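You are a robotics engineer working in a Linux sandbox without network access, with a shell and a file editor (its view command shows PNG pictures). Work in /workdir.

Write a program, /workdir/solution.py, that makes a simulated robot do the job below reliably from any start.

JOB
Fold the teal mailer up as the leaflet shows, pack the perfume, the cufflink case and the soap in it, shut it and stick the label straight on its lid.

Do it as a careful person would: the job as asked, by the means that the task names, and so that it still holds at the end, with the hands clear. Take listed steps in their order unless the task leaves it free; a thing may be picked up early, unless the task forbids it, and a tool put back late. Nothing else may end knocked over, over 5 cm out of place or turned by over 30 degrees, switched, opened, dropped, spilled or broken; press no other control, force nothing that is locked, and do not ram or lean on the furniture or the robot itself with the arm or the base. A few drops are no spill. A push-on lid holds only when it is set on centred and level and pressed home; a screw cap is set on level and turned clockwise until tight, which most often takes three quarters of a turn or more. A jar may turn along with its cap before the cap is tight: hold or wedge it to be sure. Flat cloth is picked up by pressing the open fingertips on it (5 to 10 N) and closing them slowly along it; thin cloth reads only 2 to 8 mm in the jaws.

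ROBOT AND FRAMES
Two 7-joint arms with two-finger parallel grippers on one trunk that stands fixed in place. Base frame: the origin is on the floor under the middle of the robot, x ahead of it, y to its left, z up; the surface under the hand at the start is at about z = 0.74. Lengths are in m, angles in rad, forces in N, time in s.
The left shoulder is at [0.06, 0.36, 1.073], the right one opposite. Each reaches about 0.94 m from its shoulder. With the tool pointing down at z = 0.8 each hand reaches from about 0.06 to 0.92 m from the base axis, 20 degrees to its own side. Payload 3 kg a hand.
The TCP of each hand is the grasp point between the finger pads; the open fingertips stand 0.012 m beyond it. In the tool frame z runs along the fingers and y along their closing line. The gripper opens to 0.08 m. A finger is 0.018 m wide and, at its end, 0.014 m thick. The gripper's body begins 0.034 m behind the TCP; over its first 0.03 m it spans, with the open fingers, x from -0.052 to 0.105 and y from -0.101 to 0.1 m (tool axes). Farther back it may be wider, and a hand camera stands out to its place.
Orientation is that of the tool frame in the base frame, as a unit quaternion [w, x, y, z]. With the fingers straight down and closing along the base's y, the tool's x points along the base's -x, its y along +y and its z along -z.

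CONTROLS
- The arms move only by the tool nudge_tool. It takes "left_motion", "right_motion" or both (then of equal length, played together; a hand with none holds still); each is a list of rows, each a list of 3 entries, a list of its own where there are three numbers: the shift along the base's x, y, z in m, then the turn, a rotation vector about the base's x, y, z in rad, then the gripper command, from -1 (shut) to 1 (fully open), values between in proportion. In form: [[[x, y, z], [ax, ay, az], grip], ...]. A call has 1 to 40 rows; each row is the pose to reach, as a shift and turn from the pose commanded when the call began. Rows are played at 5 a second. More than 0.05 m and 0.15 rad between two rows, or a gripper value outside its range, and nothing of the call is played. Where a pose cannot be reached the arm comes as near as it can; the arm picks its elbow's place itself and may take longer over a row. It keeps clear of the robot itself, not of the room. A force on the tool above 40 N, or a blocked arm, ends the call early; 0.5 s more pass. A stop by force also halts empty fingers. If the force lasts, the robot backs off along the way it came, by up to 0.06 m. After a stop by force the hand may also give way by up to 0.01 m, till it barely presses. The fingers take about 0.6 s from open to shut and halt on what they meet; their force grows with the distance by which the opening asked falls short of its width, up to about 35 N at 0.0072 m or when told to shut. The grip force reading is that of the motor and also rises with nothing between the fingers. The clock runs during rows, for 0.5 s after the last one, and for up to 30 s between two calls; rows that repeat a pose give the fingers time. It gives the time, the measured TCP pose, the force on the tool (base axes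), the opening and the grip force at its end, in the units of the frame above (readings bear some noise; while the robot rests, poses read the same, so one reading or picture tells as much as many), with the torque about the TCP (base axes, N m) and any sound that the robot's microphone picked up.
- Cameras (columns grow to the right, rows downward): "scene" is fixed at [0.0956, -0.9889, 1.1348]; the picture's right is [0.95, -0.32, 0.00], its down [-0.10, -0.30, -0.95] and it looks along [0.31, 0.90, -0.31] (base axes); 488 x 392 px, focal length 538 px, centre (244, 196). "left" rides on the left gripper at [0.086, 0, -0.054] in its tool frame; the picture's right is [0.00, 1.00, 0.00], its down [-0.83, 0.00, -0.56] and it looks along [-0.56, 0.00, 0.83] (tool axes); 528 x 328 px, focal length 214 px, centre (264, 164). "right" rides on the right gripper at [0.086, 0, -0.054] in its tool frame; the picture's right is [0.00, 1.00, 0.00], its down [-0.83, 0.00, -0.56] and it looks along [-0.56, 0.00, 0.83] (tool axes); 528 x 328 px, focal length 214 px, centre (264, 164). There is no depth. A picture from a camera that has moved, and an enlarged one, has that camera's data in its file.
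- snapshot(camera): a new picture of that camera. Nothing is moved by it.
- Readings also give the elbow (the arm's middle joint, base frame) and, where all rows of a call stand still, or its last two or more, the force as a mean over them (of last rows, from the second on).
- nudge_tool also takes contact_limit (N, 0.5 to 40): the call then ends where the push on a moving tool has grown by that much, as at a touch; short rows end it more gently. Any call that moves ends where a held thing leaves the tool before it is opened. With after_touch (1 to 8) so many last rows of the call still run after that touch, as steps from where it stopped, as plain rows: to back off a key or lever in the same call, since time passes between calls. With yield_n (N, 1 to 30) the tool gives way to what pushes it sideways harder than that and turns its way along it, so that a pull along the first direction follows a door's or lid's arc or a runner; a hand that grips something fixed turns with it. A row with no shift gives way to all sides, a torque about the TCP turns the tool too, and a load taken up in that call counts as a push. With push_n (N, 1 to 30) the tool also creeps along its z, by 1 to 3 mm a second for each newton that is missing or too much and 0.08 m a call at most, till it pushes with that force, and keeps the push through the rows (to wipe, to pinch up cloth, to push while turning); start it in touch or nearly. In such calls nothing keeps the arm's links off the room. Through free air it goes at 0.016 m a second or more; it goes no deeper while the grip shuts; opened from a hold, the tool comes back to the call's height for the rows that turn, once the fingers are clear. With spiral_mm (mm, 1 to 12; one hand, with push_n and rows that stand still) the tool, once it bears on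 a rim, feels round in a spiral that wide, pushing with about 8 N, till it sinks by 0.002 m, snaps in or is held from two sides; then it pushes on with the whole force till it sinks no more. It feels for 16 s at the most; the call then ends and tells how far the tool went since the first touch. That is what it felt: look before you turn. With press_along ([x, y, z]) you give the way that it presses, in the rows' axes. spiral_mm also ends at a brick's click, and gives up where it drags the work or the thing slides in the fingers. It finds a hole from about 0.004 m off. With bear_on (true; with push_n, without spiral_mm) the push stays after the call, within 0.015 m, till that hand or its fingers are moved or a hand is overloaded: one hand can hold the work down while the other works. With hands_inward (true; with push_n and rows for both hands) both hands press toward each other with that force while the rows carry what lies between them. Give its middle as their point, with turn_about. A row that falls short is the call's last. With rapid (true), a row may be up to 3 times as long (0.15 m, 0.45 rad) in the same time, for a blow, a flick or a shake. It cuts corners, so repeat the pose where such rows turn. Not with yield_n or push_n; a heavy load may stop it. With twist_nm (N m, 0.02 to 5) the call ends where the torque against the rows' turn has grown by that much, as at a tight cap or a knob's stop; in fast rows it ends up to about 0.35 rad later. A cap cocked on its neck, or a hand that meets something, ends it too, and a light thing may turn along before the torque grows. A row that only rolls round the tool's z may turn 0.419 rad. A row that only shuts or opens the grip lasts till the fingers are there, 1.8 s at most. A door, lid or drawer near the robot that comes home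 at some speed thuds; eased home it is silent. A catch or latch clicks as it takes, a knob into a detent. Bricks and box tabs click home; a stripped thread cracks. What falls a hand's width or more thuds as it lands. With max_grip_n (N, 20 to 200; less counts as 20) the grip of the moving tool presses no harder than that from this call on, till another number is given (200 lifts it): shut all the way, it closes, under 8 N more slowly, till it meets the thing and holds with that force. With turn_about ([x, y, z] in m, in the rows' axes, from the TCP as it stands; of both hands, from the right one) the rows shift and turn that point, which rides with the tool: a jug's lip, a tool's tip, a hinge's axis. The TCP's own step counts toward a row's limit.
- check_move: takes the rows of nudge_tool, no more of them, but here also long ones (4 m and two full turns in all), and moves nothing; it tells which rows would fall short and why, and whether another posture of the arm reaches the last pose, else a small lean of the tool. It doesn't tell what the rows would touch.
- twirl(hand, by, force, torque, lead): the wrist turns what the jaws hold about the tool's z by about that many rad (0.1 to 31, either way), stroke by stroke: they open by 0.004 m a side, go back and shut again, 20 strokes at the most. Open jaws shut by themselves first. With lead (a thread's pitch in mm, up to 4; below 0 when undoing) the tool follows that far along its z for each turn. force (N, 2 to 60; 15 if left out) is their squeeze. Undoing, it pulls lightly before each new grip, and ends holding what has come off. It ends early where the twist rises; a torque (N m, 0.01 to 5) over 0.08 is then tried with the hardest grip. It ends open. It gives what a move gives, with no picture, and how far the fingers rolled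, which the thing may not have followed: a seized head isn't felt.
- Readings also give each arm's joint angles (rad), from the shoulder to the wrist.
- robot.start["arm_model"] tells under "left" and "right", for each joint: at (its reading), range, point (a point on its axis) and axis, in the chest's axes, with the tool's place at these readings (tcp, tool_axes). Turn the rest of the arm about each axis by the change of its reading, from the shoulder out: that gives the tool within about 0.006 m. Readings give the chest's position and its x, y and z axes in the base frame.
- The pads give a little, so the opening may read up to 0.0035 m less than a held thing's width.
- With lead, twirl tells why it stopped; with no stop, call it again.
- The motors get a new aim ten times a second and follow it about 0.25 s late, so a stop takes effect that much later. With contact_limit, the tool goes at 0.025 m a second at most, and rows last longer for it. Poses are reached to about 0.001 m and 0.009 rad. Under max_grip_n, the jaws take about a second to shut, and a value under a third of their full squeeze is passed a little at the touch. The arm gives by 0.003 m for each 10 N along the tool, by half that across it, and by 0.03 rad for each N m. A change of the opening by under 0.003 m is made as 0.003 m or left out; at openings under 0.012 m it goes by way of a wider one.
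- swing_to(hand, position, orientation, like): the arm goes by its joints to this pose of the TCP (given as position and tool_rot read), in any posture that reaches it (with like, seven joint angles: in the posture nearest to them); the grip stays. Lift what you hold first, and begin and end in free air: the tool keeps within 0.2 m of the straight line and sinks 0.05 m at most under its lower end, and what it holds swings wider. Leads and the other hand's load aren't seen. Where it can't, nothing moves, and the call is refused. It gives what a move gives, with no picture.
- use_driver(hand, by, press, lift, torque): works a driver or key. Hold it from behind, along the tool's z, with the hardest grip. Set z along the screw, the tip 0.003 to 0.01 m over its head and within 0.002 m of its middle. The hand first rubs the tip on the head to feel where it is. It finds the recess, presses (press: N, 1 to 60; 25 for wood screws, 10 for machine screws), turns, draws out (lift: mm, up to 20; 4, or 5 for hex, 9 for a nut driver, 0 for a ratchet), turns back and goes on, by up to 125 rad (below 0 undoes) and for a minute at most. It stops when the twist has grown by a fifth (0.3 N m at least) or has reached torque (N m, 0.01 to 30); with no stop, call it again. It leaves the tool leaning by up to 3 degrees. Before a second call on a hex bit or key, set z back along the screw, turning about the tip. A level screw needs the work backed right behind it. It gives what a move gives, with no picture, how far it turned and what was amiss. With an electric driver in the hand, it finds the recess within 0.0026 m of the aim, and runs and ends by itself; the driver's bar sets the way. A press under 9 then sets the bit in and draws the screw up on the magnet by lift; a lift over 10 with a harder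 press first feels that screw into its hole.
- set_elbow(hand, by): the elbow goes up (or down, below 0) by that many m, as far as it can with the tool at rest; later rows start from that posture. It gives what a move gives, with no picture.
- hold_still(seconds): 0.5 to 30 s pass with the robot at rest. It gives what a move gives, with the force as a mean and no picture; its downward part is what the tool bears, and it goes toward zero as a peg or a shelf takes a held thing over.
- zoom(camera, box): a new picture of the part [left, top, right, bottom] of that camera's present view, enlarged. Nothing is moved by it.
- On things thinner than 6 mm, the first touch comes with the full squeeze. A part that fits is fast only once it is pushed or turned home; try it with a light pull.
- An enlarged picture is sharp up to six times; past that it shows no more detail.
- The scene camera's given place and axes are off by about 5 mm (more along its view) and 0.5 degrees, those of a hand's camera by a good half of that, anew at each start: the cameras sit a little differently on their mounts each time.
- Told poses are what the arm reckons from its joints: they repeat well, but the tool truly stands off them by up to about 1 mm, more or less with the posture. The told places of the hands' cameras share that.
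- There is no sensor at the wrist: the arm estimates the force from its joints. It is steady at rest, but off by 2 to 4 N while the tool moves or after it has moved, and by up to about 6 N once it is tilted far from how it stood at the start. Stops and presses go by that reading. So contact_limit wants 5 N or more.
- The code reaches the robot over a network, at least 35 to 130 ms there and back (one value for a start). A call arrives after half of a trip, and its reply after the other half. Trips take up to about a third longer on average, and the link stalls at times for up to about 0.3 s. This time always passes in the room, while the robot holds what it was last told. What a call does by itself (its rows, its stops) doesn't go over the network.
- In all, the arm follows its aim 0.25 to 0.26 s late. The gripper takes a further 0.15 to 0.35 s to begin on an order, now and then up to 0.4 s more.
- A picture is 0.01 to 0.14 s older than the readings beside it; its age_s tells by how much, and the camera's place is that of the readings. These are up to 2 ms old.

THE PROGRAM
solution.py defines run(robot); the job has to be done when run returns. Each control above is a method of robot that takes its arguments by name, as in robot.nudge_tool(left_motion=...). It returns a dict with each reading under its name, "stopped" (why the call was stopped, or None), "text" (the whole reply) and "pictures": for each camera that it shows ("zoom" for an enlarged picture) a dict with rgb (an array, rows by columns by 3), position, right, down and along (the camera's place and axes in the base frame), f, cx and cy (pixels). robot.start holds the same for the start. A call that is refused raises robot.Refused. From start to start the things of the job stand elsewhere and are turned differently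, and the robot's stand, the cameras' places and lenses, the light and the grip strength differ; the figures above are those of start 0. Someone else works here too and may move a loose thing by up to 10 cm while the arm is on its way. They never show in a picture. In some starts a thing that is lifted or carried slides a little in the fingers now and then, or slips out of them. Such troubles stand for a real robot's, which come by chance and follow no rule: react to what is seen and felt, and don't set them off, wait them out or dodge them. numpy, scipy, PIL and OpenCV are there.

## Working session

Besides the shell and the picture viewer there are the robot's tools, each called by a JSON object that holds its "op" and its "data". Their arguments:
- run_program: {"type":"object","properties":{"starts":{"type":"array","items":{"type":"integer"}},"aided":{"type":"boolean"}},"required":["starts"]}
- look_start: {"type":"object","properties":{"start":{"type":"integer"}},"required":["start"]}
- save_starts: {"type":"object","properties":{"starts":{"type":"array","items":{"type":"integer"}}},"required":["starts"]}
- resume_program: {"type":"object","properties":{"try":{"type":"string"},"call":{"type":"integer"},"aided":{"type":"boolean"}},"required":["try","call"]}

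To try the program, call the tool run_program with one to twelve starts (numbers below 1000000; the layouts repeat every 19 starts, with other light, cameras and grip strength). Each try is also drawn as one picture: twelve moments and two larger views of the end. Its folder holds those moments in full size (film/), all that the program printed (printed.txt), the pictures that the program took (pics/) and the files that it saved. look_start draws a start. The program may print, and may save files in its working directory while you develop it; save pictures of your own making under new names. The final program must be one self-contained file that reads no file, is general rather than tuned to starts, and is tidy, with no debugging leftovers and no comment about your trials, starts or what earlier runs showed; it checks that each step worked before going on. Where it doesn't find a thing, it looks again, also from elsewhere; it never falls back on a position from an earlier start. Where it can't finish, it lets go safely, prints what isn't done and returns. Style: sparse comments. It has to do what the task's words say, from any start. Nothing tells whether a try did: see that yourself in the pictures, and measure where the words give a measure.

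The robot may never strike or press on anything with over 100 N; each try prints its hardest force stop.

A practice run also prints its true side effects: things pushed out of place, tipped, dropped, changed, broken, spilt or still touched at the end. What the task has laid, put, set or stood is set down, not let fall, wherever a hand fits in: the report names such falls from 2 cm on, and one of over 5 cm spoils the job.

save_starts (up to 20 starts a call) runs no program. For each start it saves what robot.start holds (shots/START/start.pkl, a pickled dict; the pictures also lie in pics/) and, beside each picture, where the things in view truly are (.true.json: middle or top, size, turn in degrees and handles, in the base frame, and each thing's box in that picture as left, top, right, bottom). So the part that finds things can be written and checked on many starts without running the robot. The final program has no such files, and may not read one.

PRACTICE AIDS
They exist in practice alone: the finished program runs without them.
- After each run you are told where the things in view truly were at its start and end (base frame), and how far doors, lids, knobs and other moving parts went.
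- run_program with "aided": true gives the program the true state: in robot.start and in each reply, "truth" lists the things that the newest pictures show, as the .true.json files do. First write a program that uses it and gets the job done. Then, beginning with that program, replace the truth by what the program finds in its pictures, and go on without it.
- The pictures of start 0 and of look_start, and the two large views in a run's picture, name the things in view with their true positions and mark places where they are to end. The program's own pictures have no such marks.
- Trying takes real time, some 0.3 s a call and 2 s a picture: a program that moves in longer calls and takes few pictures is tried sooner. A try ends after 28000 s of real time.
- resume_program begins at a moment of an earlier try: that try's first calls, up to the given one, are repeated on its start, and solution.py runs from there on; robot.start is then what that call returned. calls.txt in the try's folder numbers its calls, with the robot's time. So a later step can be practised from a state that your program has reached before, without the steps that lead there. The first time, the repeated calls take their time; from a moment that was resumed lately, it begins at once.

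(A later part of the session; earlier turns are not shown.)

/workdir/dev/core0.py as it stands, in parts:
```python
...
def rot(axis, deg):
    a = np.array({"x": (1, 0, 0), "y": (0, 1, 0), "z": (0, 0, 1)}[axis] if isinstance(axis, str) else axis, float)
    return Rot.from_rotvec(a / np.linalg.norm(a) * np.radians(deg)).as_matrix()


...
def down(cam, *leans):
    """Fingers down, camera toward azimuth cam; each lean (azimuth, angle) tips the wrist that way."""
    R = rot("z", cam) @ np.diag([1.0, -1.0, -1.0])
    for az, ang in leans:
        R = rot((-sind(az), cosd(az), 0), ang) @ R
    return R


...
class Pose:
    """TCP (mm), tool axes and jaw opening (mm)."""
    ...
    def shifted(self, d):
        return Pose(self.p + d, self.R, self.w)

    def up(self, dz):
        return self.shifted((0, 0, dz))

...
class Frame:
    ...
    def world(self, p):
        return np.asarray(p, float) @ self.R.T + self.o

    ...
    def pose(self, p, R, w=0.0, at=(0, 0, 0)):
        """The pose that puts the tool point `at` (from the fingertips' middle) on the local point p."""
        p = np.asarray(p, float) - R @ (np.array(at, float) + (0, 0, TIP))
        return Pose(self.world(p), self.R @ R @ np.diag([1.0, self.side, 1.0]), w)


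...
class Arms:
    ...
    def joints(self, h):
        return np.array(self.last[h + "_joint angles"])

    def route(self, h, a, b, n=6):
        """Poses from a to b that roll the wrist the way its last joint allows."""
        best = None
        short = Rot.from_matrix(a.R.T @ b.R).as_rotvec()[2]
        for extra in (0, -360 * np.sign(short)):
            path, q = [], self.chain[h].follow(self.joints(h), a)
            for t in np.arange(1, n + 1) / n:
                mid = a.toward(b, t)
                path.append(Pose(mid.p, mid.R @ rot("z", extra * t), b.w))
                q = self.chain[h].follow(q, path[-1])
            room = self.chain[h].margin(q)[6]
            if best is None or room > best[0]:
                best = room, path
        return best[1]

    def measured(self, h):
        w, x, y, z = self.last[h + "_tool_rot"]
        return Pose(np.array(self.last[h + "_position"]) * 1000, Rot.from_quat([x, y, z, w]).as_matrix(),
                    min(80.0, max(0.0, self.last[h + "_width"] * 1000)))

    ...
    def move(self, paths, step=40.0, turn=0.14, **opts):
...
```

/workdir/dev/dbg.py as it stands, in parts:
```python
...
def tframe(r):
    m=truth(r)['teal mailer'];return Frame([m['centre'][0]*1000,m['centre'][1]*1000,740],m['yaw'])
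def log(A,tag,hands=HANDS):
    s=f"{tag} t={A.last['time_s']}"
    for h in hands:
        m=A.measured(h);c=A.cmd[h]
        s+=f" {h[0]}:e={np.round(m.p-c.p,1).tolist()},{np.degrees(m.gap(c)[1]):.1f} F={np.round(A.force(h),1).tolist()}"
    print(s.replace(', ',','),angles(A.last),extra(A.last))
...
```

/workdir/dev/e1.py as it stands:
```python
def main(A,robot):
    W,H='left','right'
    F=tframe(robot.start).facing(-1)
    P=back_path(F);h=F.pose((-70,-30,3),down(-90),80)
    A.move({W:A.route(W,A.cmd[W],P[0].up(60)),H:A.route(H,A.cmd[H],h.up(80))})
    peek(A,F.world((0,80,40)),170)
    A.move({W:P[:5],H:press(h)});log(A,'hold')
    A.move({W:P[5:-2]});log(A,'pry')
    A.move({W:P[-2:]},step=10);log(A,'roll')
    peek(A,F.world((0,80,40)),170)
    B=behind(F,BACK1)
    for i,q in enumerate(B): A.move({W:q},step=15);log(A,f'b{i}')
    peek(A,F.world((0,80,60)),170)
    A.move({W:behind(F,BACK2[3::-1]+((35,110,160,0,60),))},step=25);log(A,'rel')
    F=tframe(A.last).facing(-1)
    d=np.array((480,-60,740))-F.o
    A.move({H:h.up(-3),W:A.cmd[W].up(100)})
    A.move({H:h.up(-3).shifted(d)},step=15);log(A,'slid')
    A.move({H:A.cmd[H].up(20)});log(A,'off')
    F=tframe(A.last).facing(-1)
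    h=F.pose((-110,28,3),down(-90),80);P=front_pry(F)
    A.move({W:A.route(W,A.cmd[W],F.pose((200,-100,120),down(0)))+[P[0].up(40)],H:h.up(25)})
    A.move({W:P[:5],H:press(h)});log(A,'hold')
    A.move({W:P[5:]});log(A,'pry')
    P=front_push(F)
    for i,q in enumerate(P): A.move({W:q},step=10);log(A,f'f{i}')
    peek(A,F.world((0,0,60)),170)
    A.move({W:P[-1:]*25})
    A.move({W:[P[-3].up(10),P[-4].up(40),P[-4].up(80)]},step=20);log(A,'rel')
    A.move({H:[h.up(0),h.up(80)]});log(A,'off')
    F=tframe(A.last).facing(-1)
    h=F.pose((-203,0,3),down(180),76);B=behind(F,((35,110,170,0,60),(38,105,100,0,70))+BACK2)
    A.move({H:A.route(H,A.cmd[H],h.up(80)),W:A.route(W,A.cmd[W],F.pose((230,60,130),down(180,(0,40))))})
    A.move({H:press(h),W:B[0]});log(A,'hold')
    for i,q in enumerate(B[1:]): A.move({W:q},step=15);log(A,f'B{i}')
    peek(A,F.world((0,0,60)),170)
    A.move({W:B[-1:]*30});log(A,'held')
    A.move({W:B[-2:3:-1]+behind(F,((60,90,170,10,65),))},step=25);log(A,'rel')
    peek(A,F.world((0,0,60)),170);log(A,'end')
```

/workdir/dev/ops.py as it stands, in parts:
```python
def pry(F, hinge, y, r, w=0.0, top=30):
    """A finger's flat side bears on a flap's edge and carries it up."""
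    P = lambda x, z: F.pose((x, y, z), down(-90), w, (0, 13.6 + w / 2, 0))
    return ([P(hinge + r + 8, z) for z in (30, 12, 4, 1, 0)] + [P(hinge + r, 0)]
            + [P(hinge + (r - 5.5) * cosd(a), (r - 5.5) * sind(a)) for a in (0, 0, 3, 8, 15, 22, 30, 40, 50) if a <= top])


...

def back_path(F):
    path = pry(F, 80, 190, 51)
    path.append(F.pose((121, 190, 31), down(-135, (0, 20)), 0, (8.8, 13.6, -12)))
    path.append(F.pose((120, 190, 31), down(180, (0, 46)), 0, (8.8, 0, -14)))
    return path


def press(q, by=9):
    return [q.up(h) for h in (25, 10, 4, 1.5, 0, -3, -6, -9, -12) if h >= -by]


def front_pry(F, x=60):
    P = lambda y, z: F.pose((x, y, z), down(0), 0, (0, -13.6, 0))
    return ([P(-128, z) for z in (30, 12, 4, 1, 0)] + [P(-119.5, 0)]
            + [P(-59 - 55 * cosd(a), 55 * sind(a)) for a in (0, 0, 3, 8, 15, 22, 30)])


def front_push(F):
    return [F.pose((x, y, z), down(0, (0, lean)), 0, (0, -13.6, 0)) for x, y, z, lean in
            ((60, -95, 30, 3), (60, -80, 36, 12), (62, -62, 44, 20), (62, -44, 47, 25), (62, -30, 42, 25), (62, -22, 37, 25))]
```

{"op": "run_program", "data": {"starts": [6], "aided": true}}

```text
start 6: the program ran to its end; ended at 30 s after 20 calls; force stops 0; side effects: gift mailer is still touched; picture: runs/022_start6/film.png
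truly, at the start (base frame, m): teal mailer middle [0.433, -0.085, 0.741], turned -94.0 degrees; perfume middle [0.56, 0.192, 0.751], turned -163.0 degrees; teal mailer inside top [0.437, -0.085, 0.743], turned -94.0 degrees; cufflink case middle [0.374, 0.243, 0.75], turned 105.0 degrees; soap middle [0.468, 0.248, 0.749], turned 98.0 degrees; label middle [0.567, -0.399, 0.815], turned -77.0 degrees; teal mailer left inner wall middle [0.446, 0.104, 0.741], turned to 0.0 degrees (shut 90.0, open 0.0); teal mailer left wall top middle [0.443, 0.071, 0.741], turned to 0.0 degrees (shut 90.0, open 0.0); teal mailer left back ear middle [0.528, 0.023, 0.741], turned to 0.0 degrees (shut 90.0, open 0.0); teal mailer left outer wall middle [0.441, 0.037, 0.741], turned to -0.0 degrees (shut 90.0, open 0.0); leaflet middle [0.808, 0.16, 0.873], turned -77.0 degrees; teal mailer right back ear middle [0.513, -0.204, 0.741], turned to 0.0 degrees (shut 90.0, open 0.0); teal mailer right outer wall middle [0.425, -0.206, 0.741], turned to -0.0 degrees (shut 90.0, open 0.0); teal mailer right wall top middle [0.422, -0.24, 0.741], turned to 0.0 degrees (shut 90.0, open 0.0); teal mailer left lid wing middle [0.618, 0.005, 0.741], turned to 0.0 degrees (shut 90.0, open 0.0); teal mailer right inner wall middle [0.42, -0.273, 0.741], turned to 0.0 degrees (shut 90.0, open 0.0)
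truly, at the end (base frame, m): teal mailer middle [0.417, -0.096, 0.741], turned -93.0 degrees; perfume middle [0.56, 0.192, 0.751], turned -163.0 degrees; teal mailer inside top [0.421, -0.096, 0.743], turned -93.0 degrees; cufflink case middle [0.374, 0.243, 0.75], turned 105.0 degrees; soap middle [0.468, 0.248, 0.749], turned 98.0 degrees; label middle [0.567, -0.399, 0.815], turned -77.0 degrees; teal mailer back wall middle [0.506, -0.1, 0.741], turned to 0.0 degrees (shut 90.0, open 0.0); teal mailer front wall middle [0.328, -0.091, 0.742], turned to 0.0 degrees (shut 90.0, open 0.0); teal mailer left outer wall middle [0.423, 0.026, 0.742], turned to 0.0 degrees (shut 90.0, open 0.0); teal mailer right outer wall middle [0.41, -0.217, 0.742], turned to 0.0 degrees (shut 90.0, open 0.0); teal mailer left back ear middle [0.51, 0.013, 0.742], turned to 0.0 degrees (shut 90.0, open 0.0); teal mailer right back ear middle [0.499, -0.214, 0.742], turned to 0.0 degrees (shut 90.0, open 0.0); teal mailer lid middle [0.594, -0.105, 0.741], turned to -0.0 degrees (shut 90.0, open 0.0); teal mailer left wall top middle [0.424, 0.059, 0.742], turned to -0.0 degrees (shut 90.0, open 0.0); teal mailer right wall top middle [0.409, -0.251, 0.742], turned to 0.0 degrees (shut 90.0, open 0.0); teal mailer left front ear middle [0.334, 0.022, 0.742], turned to 0.0 degrees (shut 90.0, open 0.0)
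truly, parts that move: teal mailer left inner wall turns from 90 (shut) to 0 (open) degrees: 0 at the start, 0 to 0 on the way, 0 at the end; teal mailer left wall top turns from 90 (shut) to 0 (open) degrees: 0 at the start, 0 to 0 on the way, -0 at the end; teal mailer left back ear turns from 90 (shut) to 0 (open) degrees: 0 at the start, 0 to 0 on the way, 0 at the end; teal mailer left outer wall turns from 90 (shut) to 0 (open) degrees: -0 at the start, -0 to -0 on the way, 0 at the end; teal mailer right back ear turns from 90 (shut) to 0 (open) degrees: 0 at the start, 0 to 0 on the way, 0 at the end; teal mailer right outer wall turns from 90 (shut) to 0 (open) degrees: -0 at the start, -0 to -0 on the way, 0 at the end; teal mailer right wall top turns from 90 (shut) to 0 (open) degrees: 0 at the start, 0 to 0 on the way, 0 at the end; teal mailer left lid wing turns from 90 (shut) to 0 (open) degrees: 0 at the start, 0 to 0 on the way, 0 at the end
hold t=4.8 r:e=[0.4,0.5,1.5],0.2 F=[-1.6,0.9,3.7]  M=[433, -84, 741],-94.0,0 
s3 t=5.6 r:e=[-0.4,0.2,1.3],0.2 F=[-1.7,-0.3,4.4]  M=[433, -84, 741],-94.0,0 
s6 t=6.3 r:e=[0.2,-0.5,1.3],0.1 F=[-1.7,-1.7,6.0]  M=[434, -84, 741],-94.0,0 
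s9 t=7.1 r:e=[-0.5,-0.1,1.5],0.2 F=[-2.2,-2.3,7.6]  M=[434, -83, 741],-94.0,0 
s12 t=7.9 r:e=[-0.1,-0.2,1.2],0.2 F=[-2.9,0.7,4.6]  M=[436, -83, 741],-94.0,0 
s16 t=8.7 r:e=[0.1,0.4,1.2],0.2 F=[-1.6,-0.4,4.2]  M=[437, -82, 741],-94.0,0 
s20 t=9.5 r:e=[-0.5,0.3,1.5],0.2 F=[-1.4,-0.6,3.9]  M=[438, -81, 741],-94.0,0 
s25 t=10.5 r:e=[0.2,-0.0,1.5],0.2 F=[-1.5,0.8,2.5]  M=[441, -80, 742],-94.0,0 
back5 t=11.5 r:e=[0.2,0.2,1.5],0.0 F=[0.9,-0.6,5.4]  M=[438, -81, 741],-94.0,0 
back10 t=12.6 r:e=[0.2,0.5,1.3],0.1 F=[0.9,0.4,2.4]  M=[436, -82, 741],-94.0,0 
back15 t=13.5 r:e=[0.3,0.2,1.5],0.1 F=[-0.2,0.2,4.0]  M=[434, -84, 741],-94.0,0 
back25 t=14.8 r:e=[-0.1,0.2,1.5],0.1 F=[0.8,0.3,3.1]  M=[430, -86, 742],-94.0,0 
back40 t=16.1 r:e=[-0.4,-0.2,1.5],0.1 F=[-0.9,-0.6,3.2]  M=[425, -90, 741],-93.0,0 
push(40,30,0) t=19.1 r:e=[0.6,0.3,1.6],0.2 F=[-2.9,-0.6,5.6]  M=[442, -80, 741],-94.0,0 
[0.4816, -0.0651, 0.7555]
push(-40,-30,0) t=21.9 r:e=[0.7,-0.1,1.5],0.0 F=[-6.3,-1.0,22.1]  M=[420, -94, 741],-93.0,0 
[0.4417, -0.0955, 0.7554]
push(20,-30,0) t=24.3 r:e=[0.0,-0.2,1.5],0.2 F=[-3.8,-0.1,4.9]  M=[433, -109, 741],-93.0,0 
[0.461, -0.1256, 0.7554]
push(-20,30,0) t=26.8 r:e=[0.6,0.4,1.4],0.0 F=[0.8,-0.8,5.5]  M=[423, -95, 741],-93.0,0 
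[0.4416, -0.095, 0.7553]
turn20 t=28.4 r:e=[0.1,0.5,1.4],0.1 F=[-1.6,0.0,5.5]  M=[419, -96, 741],-91.0,0 
[0.4411, -0.0949, 0.7553]
turn-20 t=30.0 r:e=[0.3,-0.1,1.4],0.1 F=[0.4,0.8,2.9]  M=[417, -96, 741],-93.0,0 
[0.4413, -0.0955, 0.7553]
```

```bash
cd /workdir; cat > dev/e2.py <<'E'
def main(A,robot):
    H='right'
    for lean,w,by,st in ((15,80,1.5,5),(30,80,1.5,5),(40,80,1.5,5),(30,80,3.5,5),(30,80,1.5,12),(0,80,4,3),(0,0,1.5,5)):
        F=tframe(A.last)
        h=F.pose((0,20,3),down(-90,(90,lean)),w,(-5.3,0,-3.5)).up(3.5)
        A.move({H:h.up(30)})
        q=h.up(-by)
        A.move({H:press(h,0)+[q]});log(A,f'hold {lean,w,by,st}',[H])
        try:
            A.move({H:q.shifted((20,20,0))},step=st);log(A,' +20',[H])
            A.move({H:q},step=st);log(A,' -20',[H])
            c=F.world((0,20,0));Q=rot('z',15)
            A.move({H:Pose(c+Q@(q.p-c),Q@q.R,w)},turn=.012*st);log(A,' turn15',[H])
            A.move({H:q},turn=.012*st)
        except Trouble as e: print(e)
        A.move({H:A.cmd[H].up(30)})
E
./mk dev/ops.py dev/e2.py
```

```text
(no output)
```

{"op": "run_program", "data": {"starts": [6], "aided": true}}

```text
start 6: the program ran to its end; ended at 77 s after 49 calls; force stops 0; side effects: none; picture: runs/023_start6/film.png
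truly, at the start (base frame, m): teal mailer middle [0.433, -0.085, 0.741], turned -94.0 degrees; perfume middle [0.56, 0.192, 0.751], turned -163.0 degrees; teal mailer inside top [0.437, -0.085, 0.743], turned -94.0 degrees; cufflink case middle [0.374, 0.243, 0.75], turned 105.0 degrees; soap middle [0.468, 0.248, 0.749], turned 98.0 degrees; label middle [0.567, -0.399, 0.815], turned -77.0 degrees; teal mailer left inner wall middle [0.446, 0.104, 0.741], turned to 0.0 degrees (shut 90.0, open 0.0); teal mailer left wall top middle [0.443, 0.071, 0.741], turned to 0.0 degrees (shut 90.0, open 0.0); teal mailer left back ear middle [0.528, 0.023, 0.741], turned to 0.0 degrees (shut 90.0, open 0.0); teal mailer left outer wall middle [0.441, 0.037, 0.741], turned to -0.0 degrees (shut 90.0, open 0.0); leaflet middle [0.808, 0.16, 0.873], turned -77.0 degrees; teal mailer right back ear middle [0.513, -0.204, 0.741], turned to 0.0 degrees (shut 90.0, open 0.0); teal mailer right outer wall middle [0.425, -0.206, 0.741], turned to -0.0 degrees (shut 90.0, open 0.0); teal mailer right wall top middle [0.422, -0.24, 0.741], turned to 0.0 degrees (shut 90.0, open 0.0); teal mailer left lid wing middle [0.618, 0.005, 0.741], turned to 0.0 degrees (shut 90.0, open 0.0); teal mailer right inner wall middle [0.42, -0.273, 0.741], turned to 0.0 degrees (shut 90.0, open 0.0)
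truly, at the end (base frame, m): teal mailer middle [0.428, -0.088, 0.742], turned -93.0 degrees; perfume middle [0.56, 0.192, 0.751], turned -163.0 degrees; teal mailer inside top [0.432, -0.088, 0.743], turned -93.0 degrees; cufflink case middle [0.374, 0.243, 0.75], turned 105.0 degrees; soap middle [0.468, 0.248, 0.749], turned 98.0 degrees; label middle [0.567, -0.399, 0.815], turned -77.0 degrees; teal mailer back wall middle [0.517, -0.092, 0.742], turned to -0.0 degrees (shut 90.0, open 0.0); teal mailer front wall middle [0.339, -0.084, 0.742], turned to 0.0 degrees (shut 90.0, open 0.0); teal mailer left outer wall middle [0.433, 0.033, 0.742], turned to 0.0 degrees (shut 90.0, open 0.0); teal mailer left back ear middle [0.521, 0.021, 0.742], turned to 0.0 degrees (shut 90.0, open 0.0); teal mailer right outer wall middle [0.422, -0.209, 0.742], turned to 0.0 degrees (shut 90.0, open 0.0); teal mailer right back ear middle [0.511, -0.206, 0.742], turned to 0.0 degrees (shut 90.0, open 0.0); teal mailer left wall top middle [0.435, 0.067, 0.742], turned to 0.0 degrees (shut 90.0, open 0.0); teal mailer left front ear middle [0.345, 0.029, 0.742], turned to 0.0 degrees (shut 90.0, open 0.0); teal mailer lid middle [0.605, -0.096, 0.742], turned to 0.0 degrees (shut 90.0, open 0.0); teal mailer right front ear middle [0.334, -0.198, 0.742], turned to 0.0 degrees (shut 90.0, open 0.0)
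truly, parts that move: teal mailer left inner wall turns from 90 (shut) to 0 (open) degrees: 0 at the start, 0 to 0 on the way, 0 at the end; teal mailer left wall top turns from 90 (shut) to 0 (open) degrees: 0 at the start, 0 to 0 on the way, 0 at the end; teal mailer left back ear turns from 90 (shut) to 0 (open) degrees: 0 at the start, 0 to 0 on the way, 0 at the end; teal mailer left outer wall turns from 90 (shut) to 0 (open) degrees: -0 at the start, -0 to -0 on the way, 0 at the end; teal mailer right back ear turns from 90 (shut) to 0 (open) degrees: 0 at the start, 0 to 0 on the way, 0 at the end; teal mailer right outer wall turns from 90 (shut) to 0 (open) degrees: -0 at the start, -0 to -0 on the way, 0 at the end; teal mailer right wall top turns from 90 (shut) to 0 (open) degrees: 0 at the start, 0 to 0 on the way, 0 at the end; teal mailer left lid wing turns from 90 (shut) to 0 (open) degrees: 0 at the start, 0 to 0 on the way, 0 at the end
hold (15,80,1.5,5) t=4.3 r:e=[-0.0,0.4,2.2],0.2 F=[-1.1,-1.1,6.3]  M=[433, -84, 741],-94.0,0 
 +20 t=6.1 r:e=[-0.6,-0.3,2.2],0.2 F=[-2.8,-3.3,6.7]  M=[444, -74, 741],-94.0,0 
 -20 t=7.9 r:e=[0.9,0.6,2.2],0.3 F=[0.6,0.5,4.0]  M=[433, -84, 742],-94.0,0 
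 turn15 t=9.4 r:e=[0.4,-0.3,2.2],0.5 F=[-0.9,-0.6,6.9]  M=[432, -85, 741],-93.0,0 
hold (30,80,1.5,5) t=15.4 r:e=[0.8,0.4,2.4],0.3 F=[-1.4,-2.4,7.4]  M=[431, -85, 741],-93.0,0 
 +20 t=17.2 r:e=[1.0,-0.1,2.7],0.3 F=[-2.4,-3.9,7.8]  M=[445, -73, 741],-94.0,0 
 -20 t=19.0 r:e=[1.8,0.9,2.5],0.4 F=[1.6,1.0,4.9]  M=[433, -82, 741],-94.0,0 
 turn15 t=20.6 r:e=[1.6,0.3,2.6],0.2 F=[1.4,-3.3,7.9]  M=[432, -83, 741],-92.0,0 
hold (40,80,1.5,5) t=26.5 r:e=[-0.0,0.8,2.8],0.3 F=[-0.6,-0.5,8.2]  M=[431, -82, 741],-93.0,0 
 +20 t=28.3 r:e=[0.4,-0.2,3.0],0.1 F=[-2.8,-3.8,13.1]  M=[448, -68, 741],-94.0,0 
 -20 t=30.1 r:e=[1.5,1.0,2.9],0.3 F=[2.7,0.1,8.2]  M=[434, -80, 741],-94.0,0 
 turn15 t=31.7 r:e=[0.9,0.0,2.7],0.5 F=[-0.8,-5.4,9.0]  M=[434, -80, 741],-93.0,0 
hold (30,80,3.5,5) t=37.0 r:e=[-0.3,0.1,4.5],0.3 F=[-5.8,-4.2,16.5]  M=[433, -80, 741],-94.0,0 
 +20 t=38.8 r:e=[0.5,-1.0,4.6],0.3 F=[-4.7,-5.9,13.4]  M=[453, -64, 741],-94.0,0 
 -20 t=40.6 r:e=[3.4,1.7,4.5],0.4 F=[4.7,1.5,10.8]  M=[437, -77, 741],-94.0,0 
 turn15 t=42.2 r:e=[2.3,0.7,4.6],0.7 F=[-0.4,-3.6,11.6]  M=[437, -77, 741],-93.0,0 
hold (30,80,1.5,12) t=47.2 r:e=[0.2,0.0,2.5],0.0 F=[-2.9,-2.9,10.0]  M=[436, -77, 741],-94.0,0 
 +20 t=48.4 r:e=[-0.5,-0.2,2.7],0.2 F=[-1.8,-3.7,10.1]  M=[449, -65, 741],-94.0,0 
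 -20 t=49.6 r:e=[2.0,1.0,2.7],0.3 F=[1.8,0.8,7.6]  M=[438, -75, 741],-94.0,0 
 turn15 t=50.6 r:e=[1.0,0.5,2.7],0.5 F=[0.4,-0.2,7.7]  M=[439, -76, 741],-92.0,0 
hold (0,80,4,3) t=55.9 r:e=[-0.1,0.3,3.8],0.2 F=[-5.0,-1.8,11.6]  M=[437, -76, 741],-94.0,0 
 +20 t=58.5 r:e=[-0.4,0.1,3.9],0.1 F=[-5.2,-2.6,11.6]  M=[452, -66, 741],-94.0,0 
 -20 t=61.1 r:e=[1.5,1.4,3.9],0.2 F=[1.2,-0.3,10.1]  M=[437, -79, 741],-94.0,0 
 turn15 t=63.2 r:e=[0.7,1.0,3.9],0.5 F=[-2.5,-0.4,9.5]  M=[437, -80, 741],-92.0,0 
hold (0,0,1.5,5) t=69.5 r:e=[-0.2,0.5,1.2],0.3 F=[-1.5,-0.9,4.0]  M=[434, -80, 741],-93.0,0 
 +20 t=71.3 r:e=[-0.2,-0.1,1.5],0.2 F=[-3.1,-1.3,5.1]  M=[444, -70, 741],-94.0,0 
 -20 t=73.1 r:e=[0.5,1.3,1.5],0.4 F=[0.0,2.7,4.6]  M=[427, -87, 741],-93.0,0 
 turn15 t=74.7 r:e=[-0.2,0.9,1.4],0.5 F=[-2.4,1.3,6.4]  M=[428, -89, 741],-92.0,0
```

```bash
cd /workdir
python3 - <<'E'
s=open('dev/ops.py').read()
old=s[s.index('def back_path'):s.index('def press')]
new='''def back_path(F):
    return pry(F, 80, 190, 51, top=40) + [F.pose((x, 190, z), down(cam, (0, lean)), 0, at) for x, z, cam, lean, at in (
        (117, 31, -90, 33, (0, 13.6, -1)), (119, 33, -90, 33, (0, 13.6, -9)), (119, 35, -135, 37, (8.8, 13.6, -12)),
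        (119, 34, 180, 46, (8.8, 0, -14)))]


'''
open('dev/ops.py','w').write(s.replace(old,new))
s=open('dev/e1.py').read()
s=s.replace("""A.move({W:P[5:-2]});log(A,'pry')
    A.move({W:P[-2:]},step=10);log(A,'roll')""","""A.move({W:P[5:-4]});log(A,'pry')
    for q in P[-4:]: A.move({W:q},step=10);log(A,'roll',[W])""")
s=s.replace("""    A.move({H:h.up(-3),W:A.cmd[W].up(100)})
    A.move({H:h.up(-3).shifted(d)},step=15);log(A,'slid')""","""    g=F.pose((0,-30,3),down(-90,(90,12)),80)
    A.move({H:[h,h.up(20)]+press(g,3),W:A.cmd[W].up(100)})
    A.move({H:g.up(-3).shifted(d*1.2)},step=6);log(A,'slid')""")
s=s.replace("log(A,f'b{i}')","log(A,f'b{i}',[W])").replace("log(A,f'f{i}')","log(A,f'f{i}',[W])").replace("log(A,f'B{i}')","log(A,f'B{i}',[W])")
open('dev/e1.py','w').write(s)
E
./mk dev/ops.py dev/e1.py
```

```text
(no output)
```

{"op": "run_program", "data": {"starts": [6], "aided": true}}

```text
start 6: the program ran to its end; ended at 28 s after 20 calls; force stops 1, the hardest at 40 N; side effects: gift mailer is still touched; picture: runs/024_start6/film.png
truly, at the start (base frame, m): teal mailer middle [0.433, -0.085, 0.741], turned -94.0 degrees; perfume middle [0.56, 0.192, 0.751], turned -163.0 degrees; teal mailer inside top [0.437, -0.085, 0.743], turned -94.0 degrees; cufflink case middle [0.374, 0.243, 0.75], turned 105.0 degrees; soap middle [0.468, 0.248, 0.749], turned 98.0 degrees; label middle [0.567, -0.399, 0.815], turned -77.0 degrees; teal mailer left inner wall middle [0.446, 0.104, 0.741], turned to 0.0 degrees (shut 90.0, open 0.0); teal mailer left wall top middle [0.443, 0.071, 0.741], turned to 0.0 degrees (shut 90.0, open 0.0); teal mailer left back ear middle [0.528, 0.023, 0.741], turned to 0.0 degrees (shut 90.0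, open 0.0); teal mailer left outer wall middle [0.441, 0.037, 0.741], turned to -0.0 degrees (shut 90.0, open 0.0); leaflet middle [0.808, 0.16, 0.873], turned -77.0 degrees; teal mailer right back ear middle [0.513, -0.204, 0.741], turned to 0.0 degrees (shut 90.0, open 0.0); teal mailer right outer wall middle [0.425, -0.206, 0.741], turned to -0.0 degrees (shut 90.0, open 0.0); teal mailer right wall top middle [0.422, -0.24, 0.741], turned to 0.0 degrees (shut 90.0, open 0.0); teal mailer left lid wing middle [0.618, 0.005, 0.741], turned to 0.0 degrees (shut 90.0, open 0.0); teal mailer right inner wall middle [0.42, -0.273, 0.741], turned to 0.0 degrees (shut 90.0, open 0.0)
truly, at the end (base frame, m): teal mailer middle [0.438, -0.086, 0.741], turned -96.0 degrees; perfume middle [0.56, 0.192, 0.751], turned -163.0 degrees; teal mailer inside top [0.442, -0.087, 0.743], turned -96.0 degrees; cufflink case middle [0.374, 0.243, 0.75], turned 105.0 degrees; soap middle [0.468, 0.248, 0.749], turned 98.0 degrees; label middle [0.567, -0.399, 0.815], turned -77.0 degrees; teal mailer front wall middle [0.349, -0.077, 0.742], turned to 0.0 degrees (shut 90.0, open 0.0); teal mailer back wall middle [0.527, -0.096, 0.741], turned to -0.0 degrees (shut 90.0, open 0.0); teal mailer right outer wall middle [0.425, -0.207, 0.742], turned to 0.0 degrees (shut 90.0, open 0.0); teal mailer left outer wall middle [0.452, 0.034, 0.742], turned to 0.0 degrees (shut 90.0, open 0.0); teal mailer right front ear middle [0.338, -0.19, 0.742], turned to 0.0 degrees (shut 90.0, open 0.0); teal mailer left front ear middle [0.363, 0.036, 0.742], turned to 0.0 degrees (shut 90.0, open 0.0); teal mailer right wall top middle [0.421, -0.241, 0.742], turned to 0.1 degrees (shut 90.0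, open 0.0); teal mailer left wall top middle [0.455, 0.068, 0.742], turned to -0.0 degrees (shut 90.0, open 0.0); teal mailer right back ear middle [0.513, -0.209, 0.742], turned to 0.0 degrees (shut 90.0, open 0.0); teal mailer left back ear middle [0.538, 0.017, 0.742], turned to 0.0 degrees (shut 90.0, open 0.0)
truly, parts that move: teal mailer left inner wall turns from 90 (shut) to 0 (open) degrees: 0 at the start, 0 to 0 on the way, -0 at the end; teal mailer left wall top turns from 90 (shut) to 0 (open) degrees: 0 at the start, 0 to 0 on the way, -0 at the end; teal mailer left back ear turns from 90 (shut) to 0 (open) degrees: 0 at the start, 0 to 0 on the way, 0 at the end; teal mailer left outer wall turns from 90 (shut) to 0 (open) degrees: -0 at the start, -0 to -0 on the way, 0 at the end; teal mailer right back ear turns from 90 (shut) to 0 (open) degrees: 0 at the start, 0 to 0 on the way, 0 at the end; teal mailer right outer wall turns from 90 (shut) to 0 (open) degrees: -0 at the start, -0 to -0 on the way, 0 at the end; teal mailer right wall top turns from 90 (shut) to 0 (open) degrees: 0 at the start, 0 to 0.1 on the way, 0.1 at the end; teal mailer left lid wing turns from 90 (shut) to 0 (open) degrees: 0 at the start, 0 to 35 on the way, 14.6 at the end
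hold t=5.5 l:e=[-0.4,0.5,0.4],0.3 F=[-0.6,1.0,0.2] r:e=[0.0,0.6,8.8],0.2 F=[-6.9,-5.3,26.2]  M=[433, -84, 741],-94.0,0 
pry t=7.9 l:e=[2.0,4.6,1.0],0.6 F=[4.0,8.0,3.3] r:e=[0.3,0.4,8.8],0.7 F=[-7.0,-4.4,26.0] LLW=35 M=[434, -85, 741],-94.0,0 
roll t=9.5 l:e=[1.9,2.5,2.0],0.2 F=[4.1,3.9,1.8] LLW=35 M=[434, -85, 741],-95.0,0 
roll t=10.3 l:e=[2.7,5.3,2.9],0.2 F=[4.9,8.8,5.0] LLW=31 M=[434, -85, 741],-95.0,0 
roll t=12.2 l:e=[0.4,2.5,0.9],0.2 F=[0.4,4.9,2.3] LLW=26 M=[437, -87, 741],-96.0,0 
roll t=14.0 l:e=[0.7,3.0,0.7],0.2 F=[1.2,5.2,3.6] LLW=17 M=[437, -87, 741],-96.0,0 
b0 t=15.2 l:e=[6.8,10.0,2.4],1.0 F=[8.4,14.8,6.8] LLW=21 M=[438, -88, 741],-97.0,0 
b1 t=16.4 l:e=[-0.2,0.3,-0.1],0.2 F=[0.9,-1.1,1.7] LLW=15 M=[437, -88, 741],-97.0,0 
b2 t=17.6 l:e=[-0.6,0.9,0.7],0.2 F=[1.0,-1.1,1.7] LLW=15 M=[437, -88, 741],-97.0,0 
b3 t=18.6 l:e=[-0.6,0.6,0.5],0.4 F=[0.8,-1.3,0.9] LLW=15 M=[437, -88, 741],-97.0,0 
b4 t=19.7 l:e=[-0.8,0.6,0.4],0.3 F=[-0.1,-1.7,2.0] LLW=15 M=[437, -88, 741],-97.0,0 
b5 t=20.7 l:e=[-0.5,-0.1,0.1],0.1 F=[1.1,-0.9,2.5]  M=[437, -88, 741],-97.0,0 
b6 t=21.8 l:e=[-0.4,0.5,0.1],0.2 F=[-1.5,-0.7,2.0]  M=[437, -88, 741],-97.0,0 
rel t=24.6 l:e=[-0.5,0.6,0.7],0.3 F=[1.0,-0.8,1.0] r:e=[1.3,-0.3,8.8],1.2 F=[-5.0,-6.4,26.0] LLW=15 M=[437, -88, 741],-97.0,0 
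resync right [-49.2 -32.8   5. ]
TROUBLE call 20 stopped in row 2 (right hand): the force on the tool passed its limit at 40 N (the readings are from after the stop); the commanded pose is now the measured one
```

```bash
cd /workdir; grep -E "^==|right_position|right_wrist|right_ft|right_joint|stopped|time_s" runs/024_start6/replies.txt | tail -20; grep -E "^==|right_position|right_wrist|right_joint" runs/023_start6/replies.txt | head -12
```

```text
== 17 zoom
== 18 nudge_tool
time_s: 24.6
right_position: [0.3995, -0.153, 0.7552]
right_wrist_force: [-5.0, -6.4, 26.0]
right_ft_torque: [0.0, 0.06, -0.35]
right_joint angles: [0.398, 0.38, 0.077, 2.667, -0.319, 0.096, 0.878]
== 19 nudge_tool
time_s: 27.4
right_position: [0.4103, -0.0843, 0.7567]
right_wrist_force: [-4.8, -3.0, 14.6]
right_ft_torque: [0.03, 0.05, 0.15]
right_joint angles: [0.234, 0.478, 0.356, 2.431, -0.068, 0.422, 0.754]
== 20 nudge_tool
time_s: 28.3
right_position: [0.4122, -0.0839, 0.7571]
right_wrist_force: [-1.2, -0.3, 1.5]
right_ft_torque: [0.01, 0.04, 0.06]
right_joint angles: [0.232, 0.48, 0.356, 2.426, -0.068, 0.428, 0.749]
stopped in row 2 (right hand): the force on the tool passed its limit at 40 N (the readings are from after the stop); the commanded pose is now the measured one
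== 1 nudge_tool
right_position: [0.4497, -0.086, 0.7857]
right_wrist_force: [-0.6, -1.4, -0.2]
right_joint angles: [0.311, 0.443, 0.253, 2.309, 0.075, 0.616, 0.559]
== 2 nudge_tool
right_position: [0.4501, -0.0858, 0.7572]
right_wrist_force: [-1.1, -1.1, 6.3]
right_joint angles: [0.323, 0.52, 0.237, 2.288, 0.059, 0.56, 0.56]
== 3 nudge_tool
right_position: [0.4695, -0.0665, 0.7572]
right_wrist_force: [-2.8, -3.3, 6.7]
right_joint angles: [0.346, 0.567, 0.23, 2.192, 0.051, 0.609, 0.579]
```

```bash
cd /workdir
python3 - <<'E'
s=open('dev/ops.py').read()
old=s[s.index('def back_path'):s.index('def press')]
new='''def back_path(F):
    return pry(F, 80, 190, 51, top=58) + [F.pose((x, 190, z), down(cam, (0, lean))) for x, z, cam, lean in (
        (150, 35, -100, 5), (152, 10, 180, 42), (130, 8, 180, 42), (118, 14, 180, 46))]


'''
s=s.replace(old,new).replace("30, 40, 50) if","30, 40, 49, 58) if").replace("(0, 0, 3, 8, 15, 22, 30)])","(0, 0, 3, 8, 15, 22, 30, 40, 50, 60, 70)] + [P(-110, 52), P(-128, 30), P(-128, 10), P(-122, 4)])")
s=s.replace("((60, -95, 30, 3), ","((60, -112, 8, 0), (60, -103, 20, 0), (60, -93, 30, 3), ")
open('dev/ops.py','w').write(s)
s=open('dev/e1.py').read()
old=s[s.index("    g=F.pose((0,-30,3)"):s.index("    A.move({H:A.cmd[H].up(20)})")]
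new='''    g=F.pose((0,55,9),down(-90),80)
    A.move({H:[h,h.up(8),g.shifted(F.R@(0,-10,0))],W:A.cmd[W].up(100)})
    A.move({H:[g,g.shifted(F.R@(0,40,0))]},step=10);log(A,'slid')
'''
s=s.replace(old,new)
open('dev/e1.py','w').write(s)
E
./mk dev/ops.py dev/e1.py
```

```text
(no output)
```

{"op": "run_program", "data": {"starts": [6], "aided": true}}

```text
start 6: the program ran to its end; ended at 36 s after 22 calls; force stops 0; side effects: none; picture: runs/025_start6/film.png
truly, at the start (base frame, m): teal mailer middle [0.433, -0.085, 0.741], turned -94.0 degrees; perfume middle [0.56, 0.192, 0.751], turned -163.0 degrees; teal mailer inside top [0.437, -0.085, 0.743], turned -94.0 degrees; cufflink case middle [0.374, 0.243, 0.75], turned 105.0 degrees; soap middle [0.468, 0.248, 0.749], turned 98.0 degrees; label middle [0.567, -0.399, 0.815], turned -77.0 degrees; teal mailer left inner wall middle [0.446, 0.104, 0.741], turned to 0.0 degrees (shut 90.0, open 0.0); teal mailer left wall top middle [0.443, 0.071, 0.741], turned to 0.0 degrees (shut 90.0, open 0.0); teal mailer left back ear middle [0.528, 0.023, 0.741], turned to 0.0 degrees (shut 90.0, open 0.0); teal mailer left outer wall middle [0.441, 0.037, 0.741], turned to -0.0 degrees (shut 90.0, open 0.0); leaflet middle [0.808, 0.16, 0.873], turned -77.0 degrees; teal mailer right back ear middle [0.513, -0.204, 0.741], turned to 0.0 degrees (shut 90.0, open 0.0); teal mailer right outer wall middle [0.425, -0.206, 0.741], turned to -0.0 degrees (shut 90.0, open 0.0); teal mailer right wall top middle [0.422, -0.24, 0.741], turned to 0.0 degrees (shut 90.0, open 0.0); teal mailer left lid wing middle [0.618, 0.005, 0.741], turned to 0.0 degrees (shut 90.0, open 0.0); teal mailer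 right inner wall middle [0.42, -0.273, 0.741], turned to 0.0 degrees (shut 90.0, open 0.0)
truly, at the end (base frame, m): teal mailer middle [0.434, -0.085, 0.742], turned -94.0 degrees; perfume middle [0.56, 0.192, 0.751], turned -163.0 degrees; teal mailer inside top [0.438, -0.085, 0.743], turned -94.0 degrees; cufflink case middle [0.374, 0.243, 0.75], turned 105.0 degrees; soap middle [0.468, 0.248, 0.749], turned 98.0 degrees; label middle [0.567, -0.399, 0.815], turned -77.0 degrees; teal mailer right outer wall middle [0.425, -0.206, 0.742], turned to 0.0 degrees (shut 90.0, open 0.0); teal mailer right wall top middle [0.422, -0.24, 0.742], turned to 0.1 degrees (shut 90.0, open 0.0); teal mailer right back ear middle [0.513, -0.205, 0.743], turned to 0.0 degrees (shut 90.0, open 0.0); teal mailer right inner wall middle [0.42, -0.273, 0.742], turned to -0.0 degrees (shut 90.0, open 0.0); teal mailer right front ear middle [0.337, -0.192, 0.742], turned to 0.0 degrees (shut 90.0, open 0.0); teal mailer back wall middle [0.523, -0.092, 0.743], turned to 3.5 degrees (shut 90.0, open 0.0); teal mailer left inner wall middle [0.448, 0.103, 0.742], turned to -0.0 degrees (shut 90.0, open 0.0); teal mailer left wall top middle [0.445, 0.07, 0.742], turned to -0.0 degrees (shut 90.0, open 0.0); teal mailer right lid wing middle [0.604, -0.2, 0.747], turned to 0.0 degrees (shut 90.0, open 0.0); teal mailer left front ear middle [0.354, 0.035, 0.742], turned to 0.0 degrees (shut 90.0, open 0.0)
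truly, parts that move: teal mailer left inner wall turns from 90 (shut) to 0 (open) degrees: 0 at the start, 0 to 0 on the way, -0 at the end; teal mailer left wall top turns from 90 (shut) to 0 (open) degrees: 0 at the start, 0 to 0 on the way, -0 at the end; teal mailer left back ear turns from 90 (shut) to 0 (open) degrees: 0 at the start, 0 to 0 on the way, 0 at the end; teal mailer left outer wall turns from 90 (shut) to 0 (open) degrees: -0 at the start, -0 to -0 on the way, 0 at the end; teal mailer right back ear turns from 90 (shut) to 0 (open) degrees: 0 at the start, 0 to 0 on the way, 0 at the end; teal mailer right outer wall turns from 90 (shut) to 0 (open) degrees: -0 at the start, -0 to -0 on the way, 0 at the end; teal mailer right wall top turns from 90 (shut) to 0 (open) degrees: 0 at the start, 0 to 0.1 on the way, 0.1 at the end; teal mailer left lid wing turns from 90 (shut) to 0 (open) degrees: 0 at the start, 0 to 68.6 on the way, 35.1 at the end
hold t=5.5 l:e=[-0.3,0.5,0.1],0.3 F=[-0.9,0.1,0.1] r:e=[-0.2,0.6,8.8],0.2 F=[-5.9,-2.3,25.5]  M=[433, -84, 741],-94.0,0 
pry t=8.3 l:e=[2.3,3.0,3.6],0.6 F=[1.8,7.4,7.6] r:e=[0.1,0.4,8.8],0.8 F=[-6.4,-5.0,26.4] LLW=54 M=[434, -85, 741],-95.0,0 
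roll t=9.7 l:e=[-0.1,0.1,0.3],0.4 F=[0.5,-0.5,-0.5] LLW=23 M=[434, -85, 741],-95.0,0 
roll t=12.5 l:e=[-0.9,0.7,0.4],0.1 F=[0.5,-1.1,0.4] LLW=23 M=[434, -85, 741],-95.0,0 
roll t=13.7 l:e=[-0.8,0.3,0.2],0.1 F=[2.4,0.7,1.7] LLW=23 M=[434, -85, 741],-95.0,0 
roll t=14.7 l:e=[-0.2,0.5,0.5],0.1 F=[1.0,0.0,0.8] LLW=34 M=[434, -85, 741],-94.0,0 
b0 t=15.8 l:e=[0.6,1.3,0.8],0.2 F=[2.4,0.5,1.1] LLW=45 LID=1 BW=3 M=[434, -85, 741],-95.0,0 
b1 t=17.0 l:e=[-0.3,0.5,0.7],0.1 F=[3.3,0.6,0.0] LLW=56 LID=8 BW=14 M=[434, -85, 741],-94.0,0 
b2 t=18.2 l:e=[-0.1,0.3,0.2],0.2 F=[3.8,0.1,0.5] LLW=69 LID=10 BW=24 M=[434, -85, 742],-94.0,0 
b3 t=19.4 l:e=[-0.7,0.0,0.7],0.3 F=[0.4,-1.5,1.6] LLW=35 BW=4 LID=-2 M=[434, -85, 741],-94.0,0 
b4 t=20.5 l:e=[-0.7,0.4,0.3],0.3 F=[0.3,-0.9,2.4] LLW=35 BW=4 M=[434, -85, 741],-94.0,0 
b5 t=21.5 l:e=[-0.2,0.2,0.6],0.3 F=[0.0,-0.8,1.8] LLW=35 BW=4 M=[434, -85, 741],-94.0,0 
b6 t=22.6 l:e=[-0.8,1.1,-0.2],0.2 F=[-0.4,0.6,2.2] BW=4 M=[434, -85, 741],-94.0,0 
rel t=25.2 l:e=[-0.8,0.5,0.7],0.3 F=[0.9,-0.5,2.1] r:e=[0.3,0.5,8.8],0.6 F=[-6.2,-1.8,26.0] LLW=35 BW=4 M=[434, -85, 741],-94.0,0 
slid t=30.3 l:e=[-0.1,0.2,-0.1],0.2 F=[1.4,-0.2,1.4] r:e=[0.1,0.4,0.2],0.2 F=[-2.3,-1.3,-0.4] BW=4 LID=-2 LLW=35 M=[434, -85, 742],-94.0,0 
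off t=31.1 l:e=[0.1,0.3,-0.3],0.2 F=[1.7,-0.1,0.7] r:e=[-0.1,0.6,-0.6],0.1 F=[-0.9,0.0,-0.7] BW=4 LID=-2 LLW=35 M=[434, -85, 742],-94.0,0 
resync left [ 90.8 131.2  53.9]
TROUBLE call 22 left hand out of reach, approached as far as the arm can: row 21 (row 21: joint 5, 7 at its end (1 is at the shoulder); short by 0.008 m and 0.087 rad)
```

```bash
cd /workdir; grep -E "left_joint" runs/025_start6/replies.txt | cat -n | cut -c1-100; grep -E "right_joint" runs/025_start6/replies.txt | sed -n '1p;2p;21p'
```

```text
     1	left_joint angles: [0.363, 0.611, 0.136, 1.82, -0.12, 0.719, 0.499]
     2	left_joint angles: [0.384, 0.796, 0.108, 1.773, -0.143, 0.578, 0.513]
     3	left_joint angles: [0.424, 0.744, 0.119, 1.733, -0.134, 0.668, 0.553]
     4	left_joint angles: [0.337, 0.714, 0.15, 1.829, -0.026, 0.565, 0.576]
     5	left_joint angles: [-0.037, 0.848, 0.456, 1.847, 0.866, 0.515, 0.986]
     6	left_joint angles: [0.002, 0.869, 0.459, 1.82, 0.867, 0.494, 1.011]
     7	left_joint angles: [-0.037, 0.892, 0.506, 1.805, 0.908, 0.513, 0.962]
     8	left_joint angles: [-0.133, 0.953, 0.606, 1.792, 1.0, 0.557, 0.826]
     9	left_joint angles: [-0.278, 0.972, 0.73, 1.859, 1.082, 0.627, 0.698]
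    10	left_joint angles: [-0.358, 0.953, 0.796, 1.944, 1.155, 0.654, 0.611]
    11	left_joint angles: [-0.414, 0.925, 0.85, 2.035, 1.223, 0.648, 0.538]
    12	left_joint angles: [-0.382, 0.89, 0.796, 2.032, 1.051, 0.791, 0.63]
    13	left_joint angles: [-0.29, 0.888, 0.716, 1.948, 0.812, 0.969, 0.719]
    14	left_joint angles: [-0.168, 0.908, 0.646, 1.826, 0.588, 1.126, 0.78]
    15	left_joint angles: [-0.356, 0.853, 0.693, 1.979, 1.044, 0.648, 0.707]
    16	left_joint angles: [-0.414, 0.607, 0.754, 2.066, 1.066, 0.742, 0.846]
    17	left_joint angles: [-0.414, 0.607, 0.754, 2.066, 1.066, 0.742, 0.846]
    18	left_joint angles: [-0.414, 0.607, 0.754, 2.066, 1.066, 0.742, 0.846]
    19	left_joint angles: [0.73, 0.246, 0.014, 2.279, 2.876, -0.414, 2.053]
right_joint angles: [0.246, 0.091, 0.286, 2.73, -0.082, 0.33, 0.675]
right_joint angles: [0.394, 0.38, 0.084, 2.669, -0.325, 0.098, 0.867]
```

```bash
cd /workdir; python3 - <<'E'
s=open('dev/core0.py').read()
old=s[s.index('    def route('):s.index('    def measured(')]
new='''    def route(self, h, a, b, n=6):
        """Poses from a to b that lean the tool directly and roll it the way its last joint allows."""
        lean = Rot.align_vectors([b.R[:, 2]], [a.R[:, 2]])[0].as_rotvec()
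        short = np.degrees(Rot.from_matrix((Rot.from_rotvec(lean).as_matrix() @ a.R).T @ b.R).as_rotvec()[2])
        q = self.joints(h)
        sense = np.sign(self.chain[h].axis[6] @ self.chain[h].R[:, 2])
        wound = q[6] + q[4] * np.cos(q[5]) - self.chain[h].range[6].mean()
        roll = min((short, short - 360 * np.sign(short)), key=lambda r: abs(wound + sense * np.radians(r)))
        n = int(max(np.linalg.norm(b.p - a.p) / 40, np.hypot(np.linalg.norm(lean), np.radians(roll)) / 0.135)) + 1
        return [Pose(a.p + (b.p - a.p) * t, Rot.from_rotvec(lean * t).as_matrix() @ a.R @ rot("z", roll * t), b.w)
                for t in np.arange(1, n + 1) / n]

'''
open('dev/core0.py','w').write(s.replace(old,new))
s=open('dev/ops.py').read()
old=s[s.index('BACK1 ='):s.index('BACK2 =')]
new='''BACK1 = ((21, 120, 83, 0, 67), (30, 115, 83, 0, 74), (45, 110, 83, 0, 78), (60, 100, 83, 3, 78), (75, 90, 82, 14, 75),
         (90, 78, 80, 28, 70), (104, 68, 76, 40, 65))
'''
s=s.replace(old,new)
old=s[s.index('BACK2 ='):s.index('def press')]
new='''BACK2 = ((45, 105, 83, 0, 78), (60, 100, 83, 3, 78), (75, 90, 82, 14, 75), (90, 78, 80, 28, 70), (105, 66, 76, 40, 62),
         (120, 56, 70, 45, 50), (132, 52, 64, 45, 40), (143, 50, 62, 45, 35))


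def back_path(F):
    return pry(F, 80, 190, 51, top=58) + [F.pose(p, down(cam, (0, lean))) for *p, cam, lean in (
        (150, 190, 35, -100, 5), (150, 180, 10, 180, 42), (126, 175, 7, 180, 42), (112, 205, 10, 180, 48), (98, 170, 14, 180, 54),
        (90, 205, 17, 180, 58), (84, 180, 21, 180, 61))]


'''
s=s.replace(old,new)
open('dev/ops.py','w').write(s)
s=open('dev/e1.py').read()
s=s.replace('P[5:-4]','P[5:-5]').replace('P[-4:]: A','P[-5:]: A').replace("((35,110,170,0,60),(38,105,100,0,70))","((35,110,170,0,66),(33,110,95,0,74))")
open('dev/e1.py','w').write(s)
E
./mk dev/ops.py dev/e1.py
```

```text
(no output)
```

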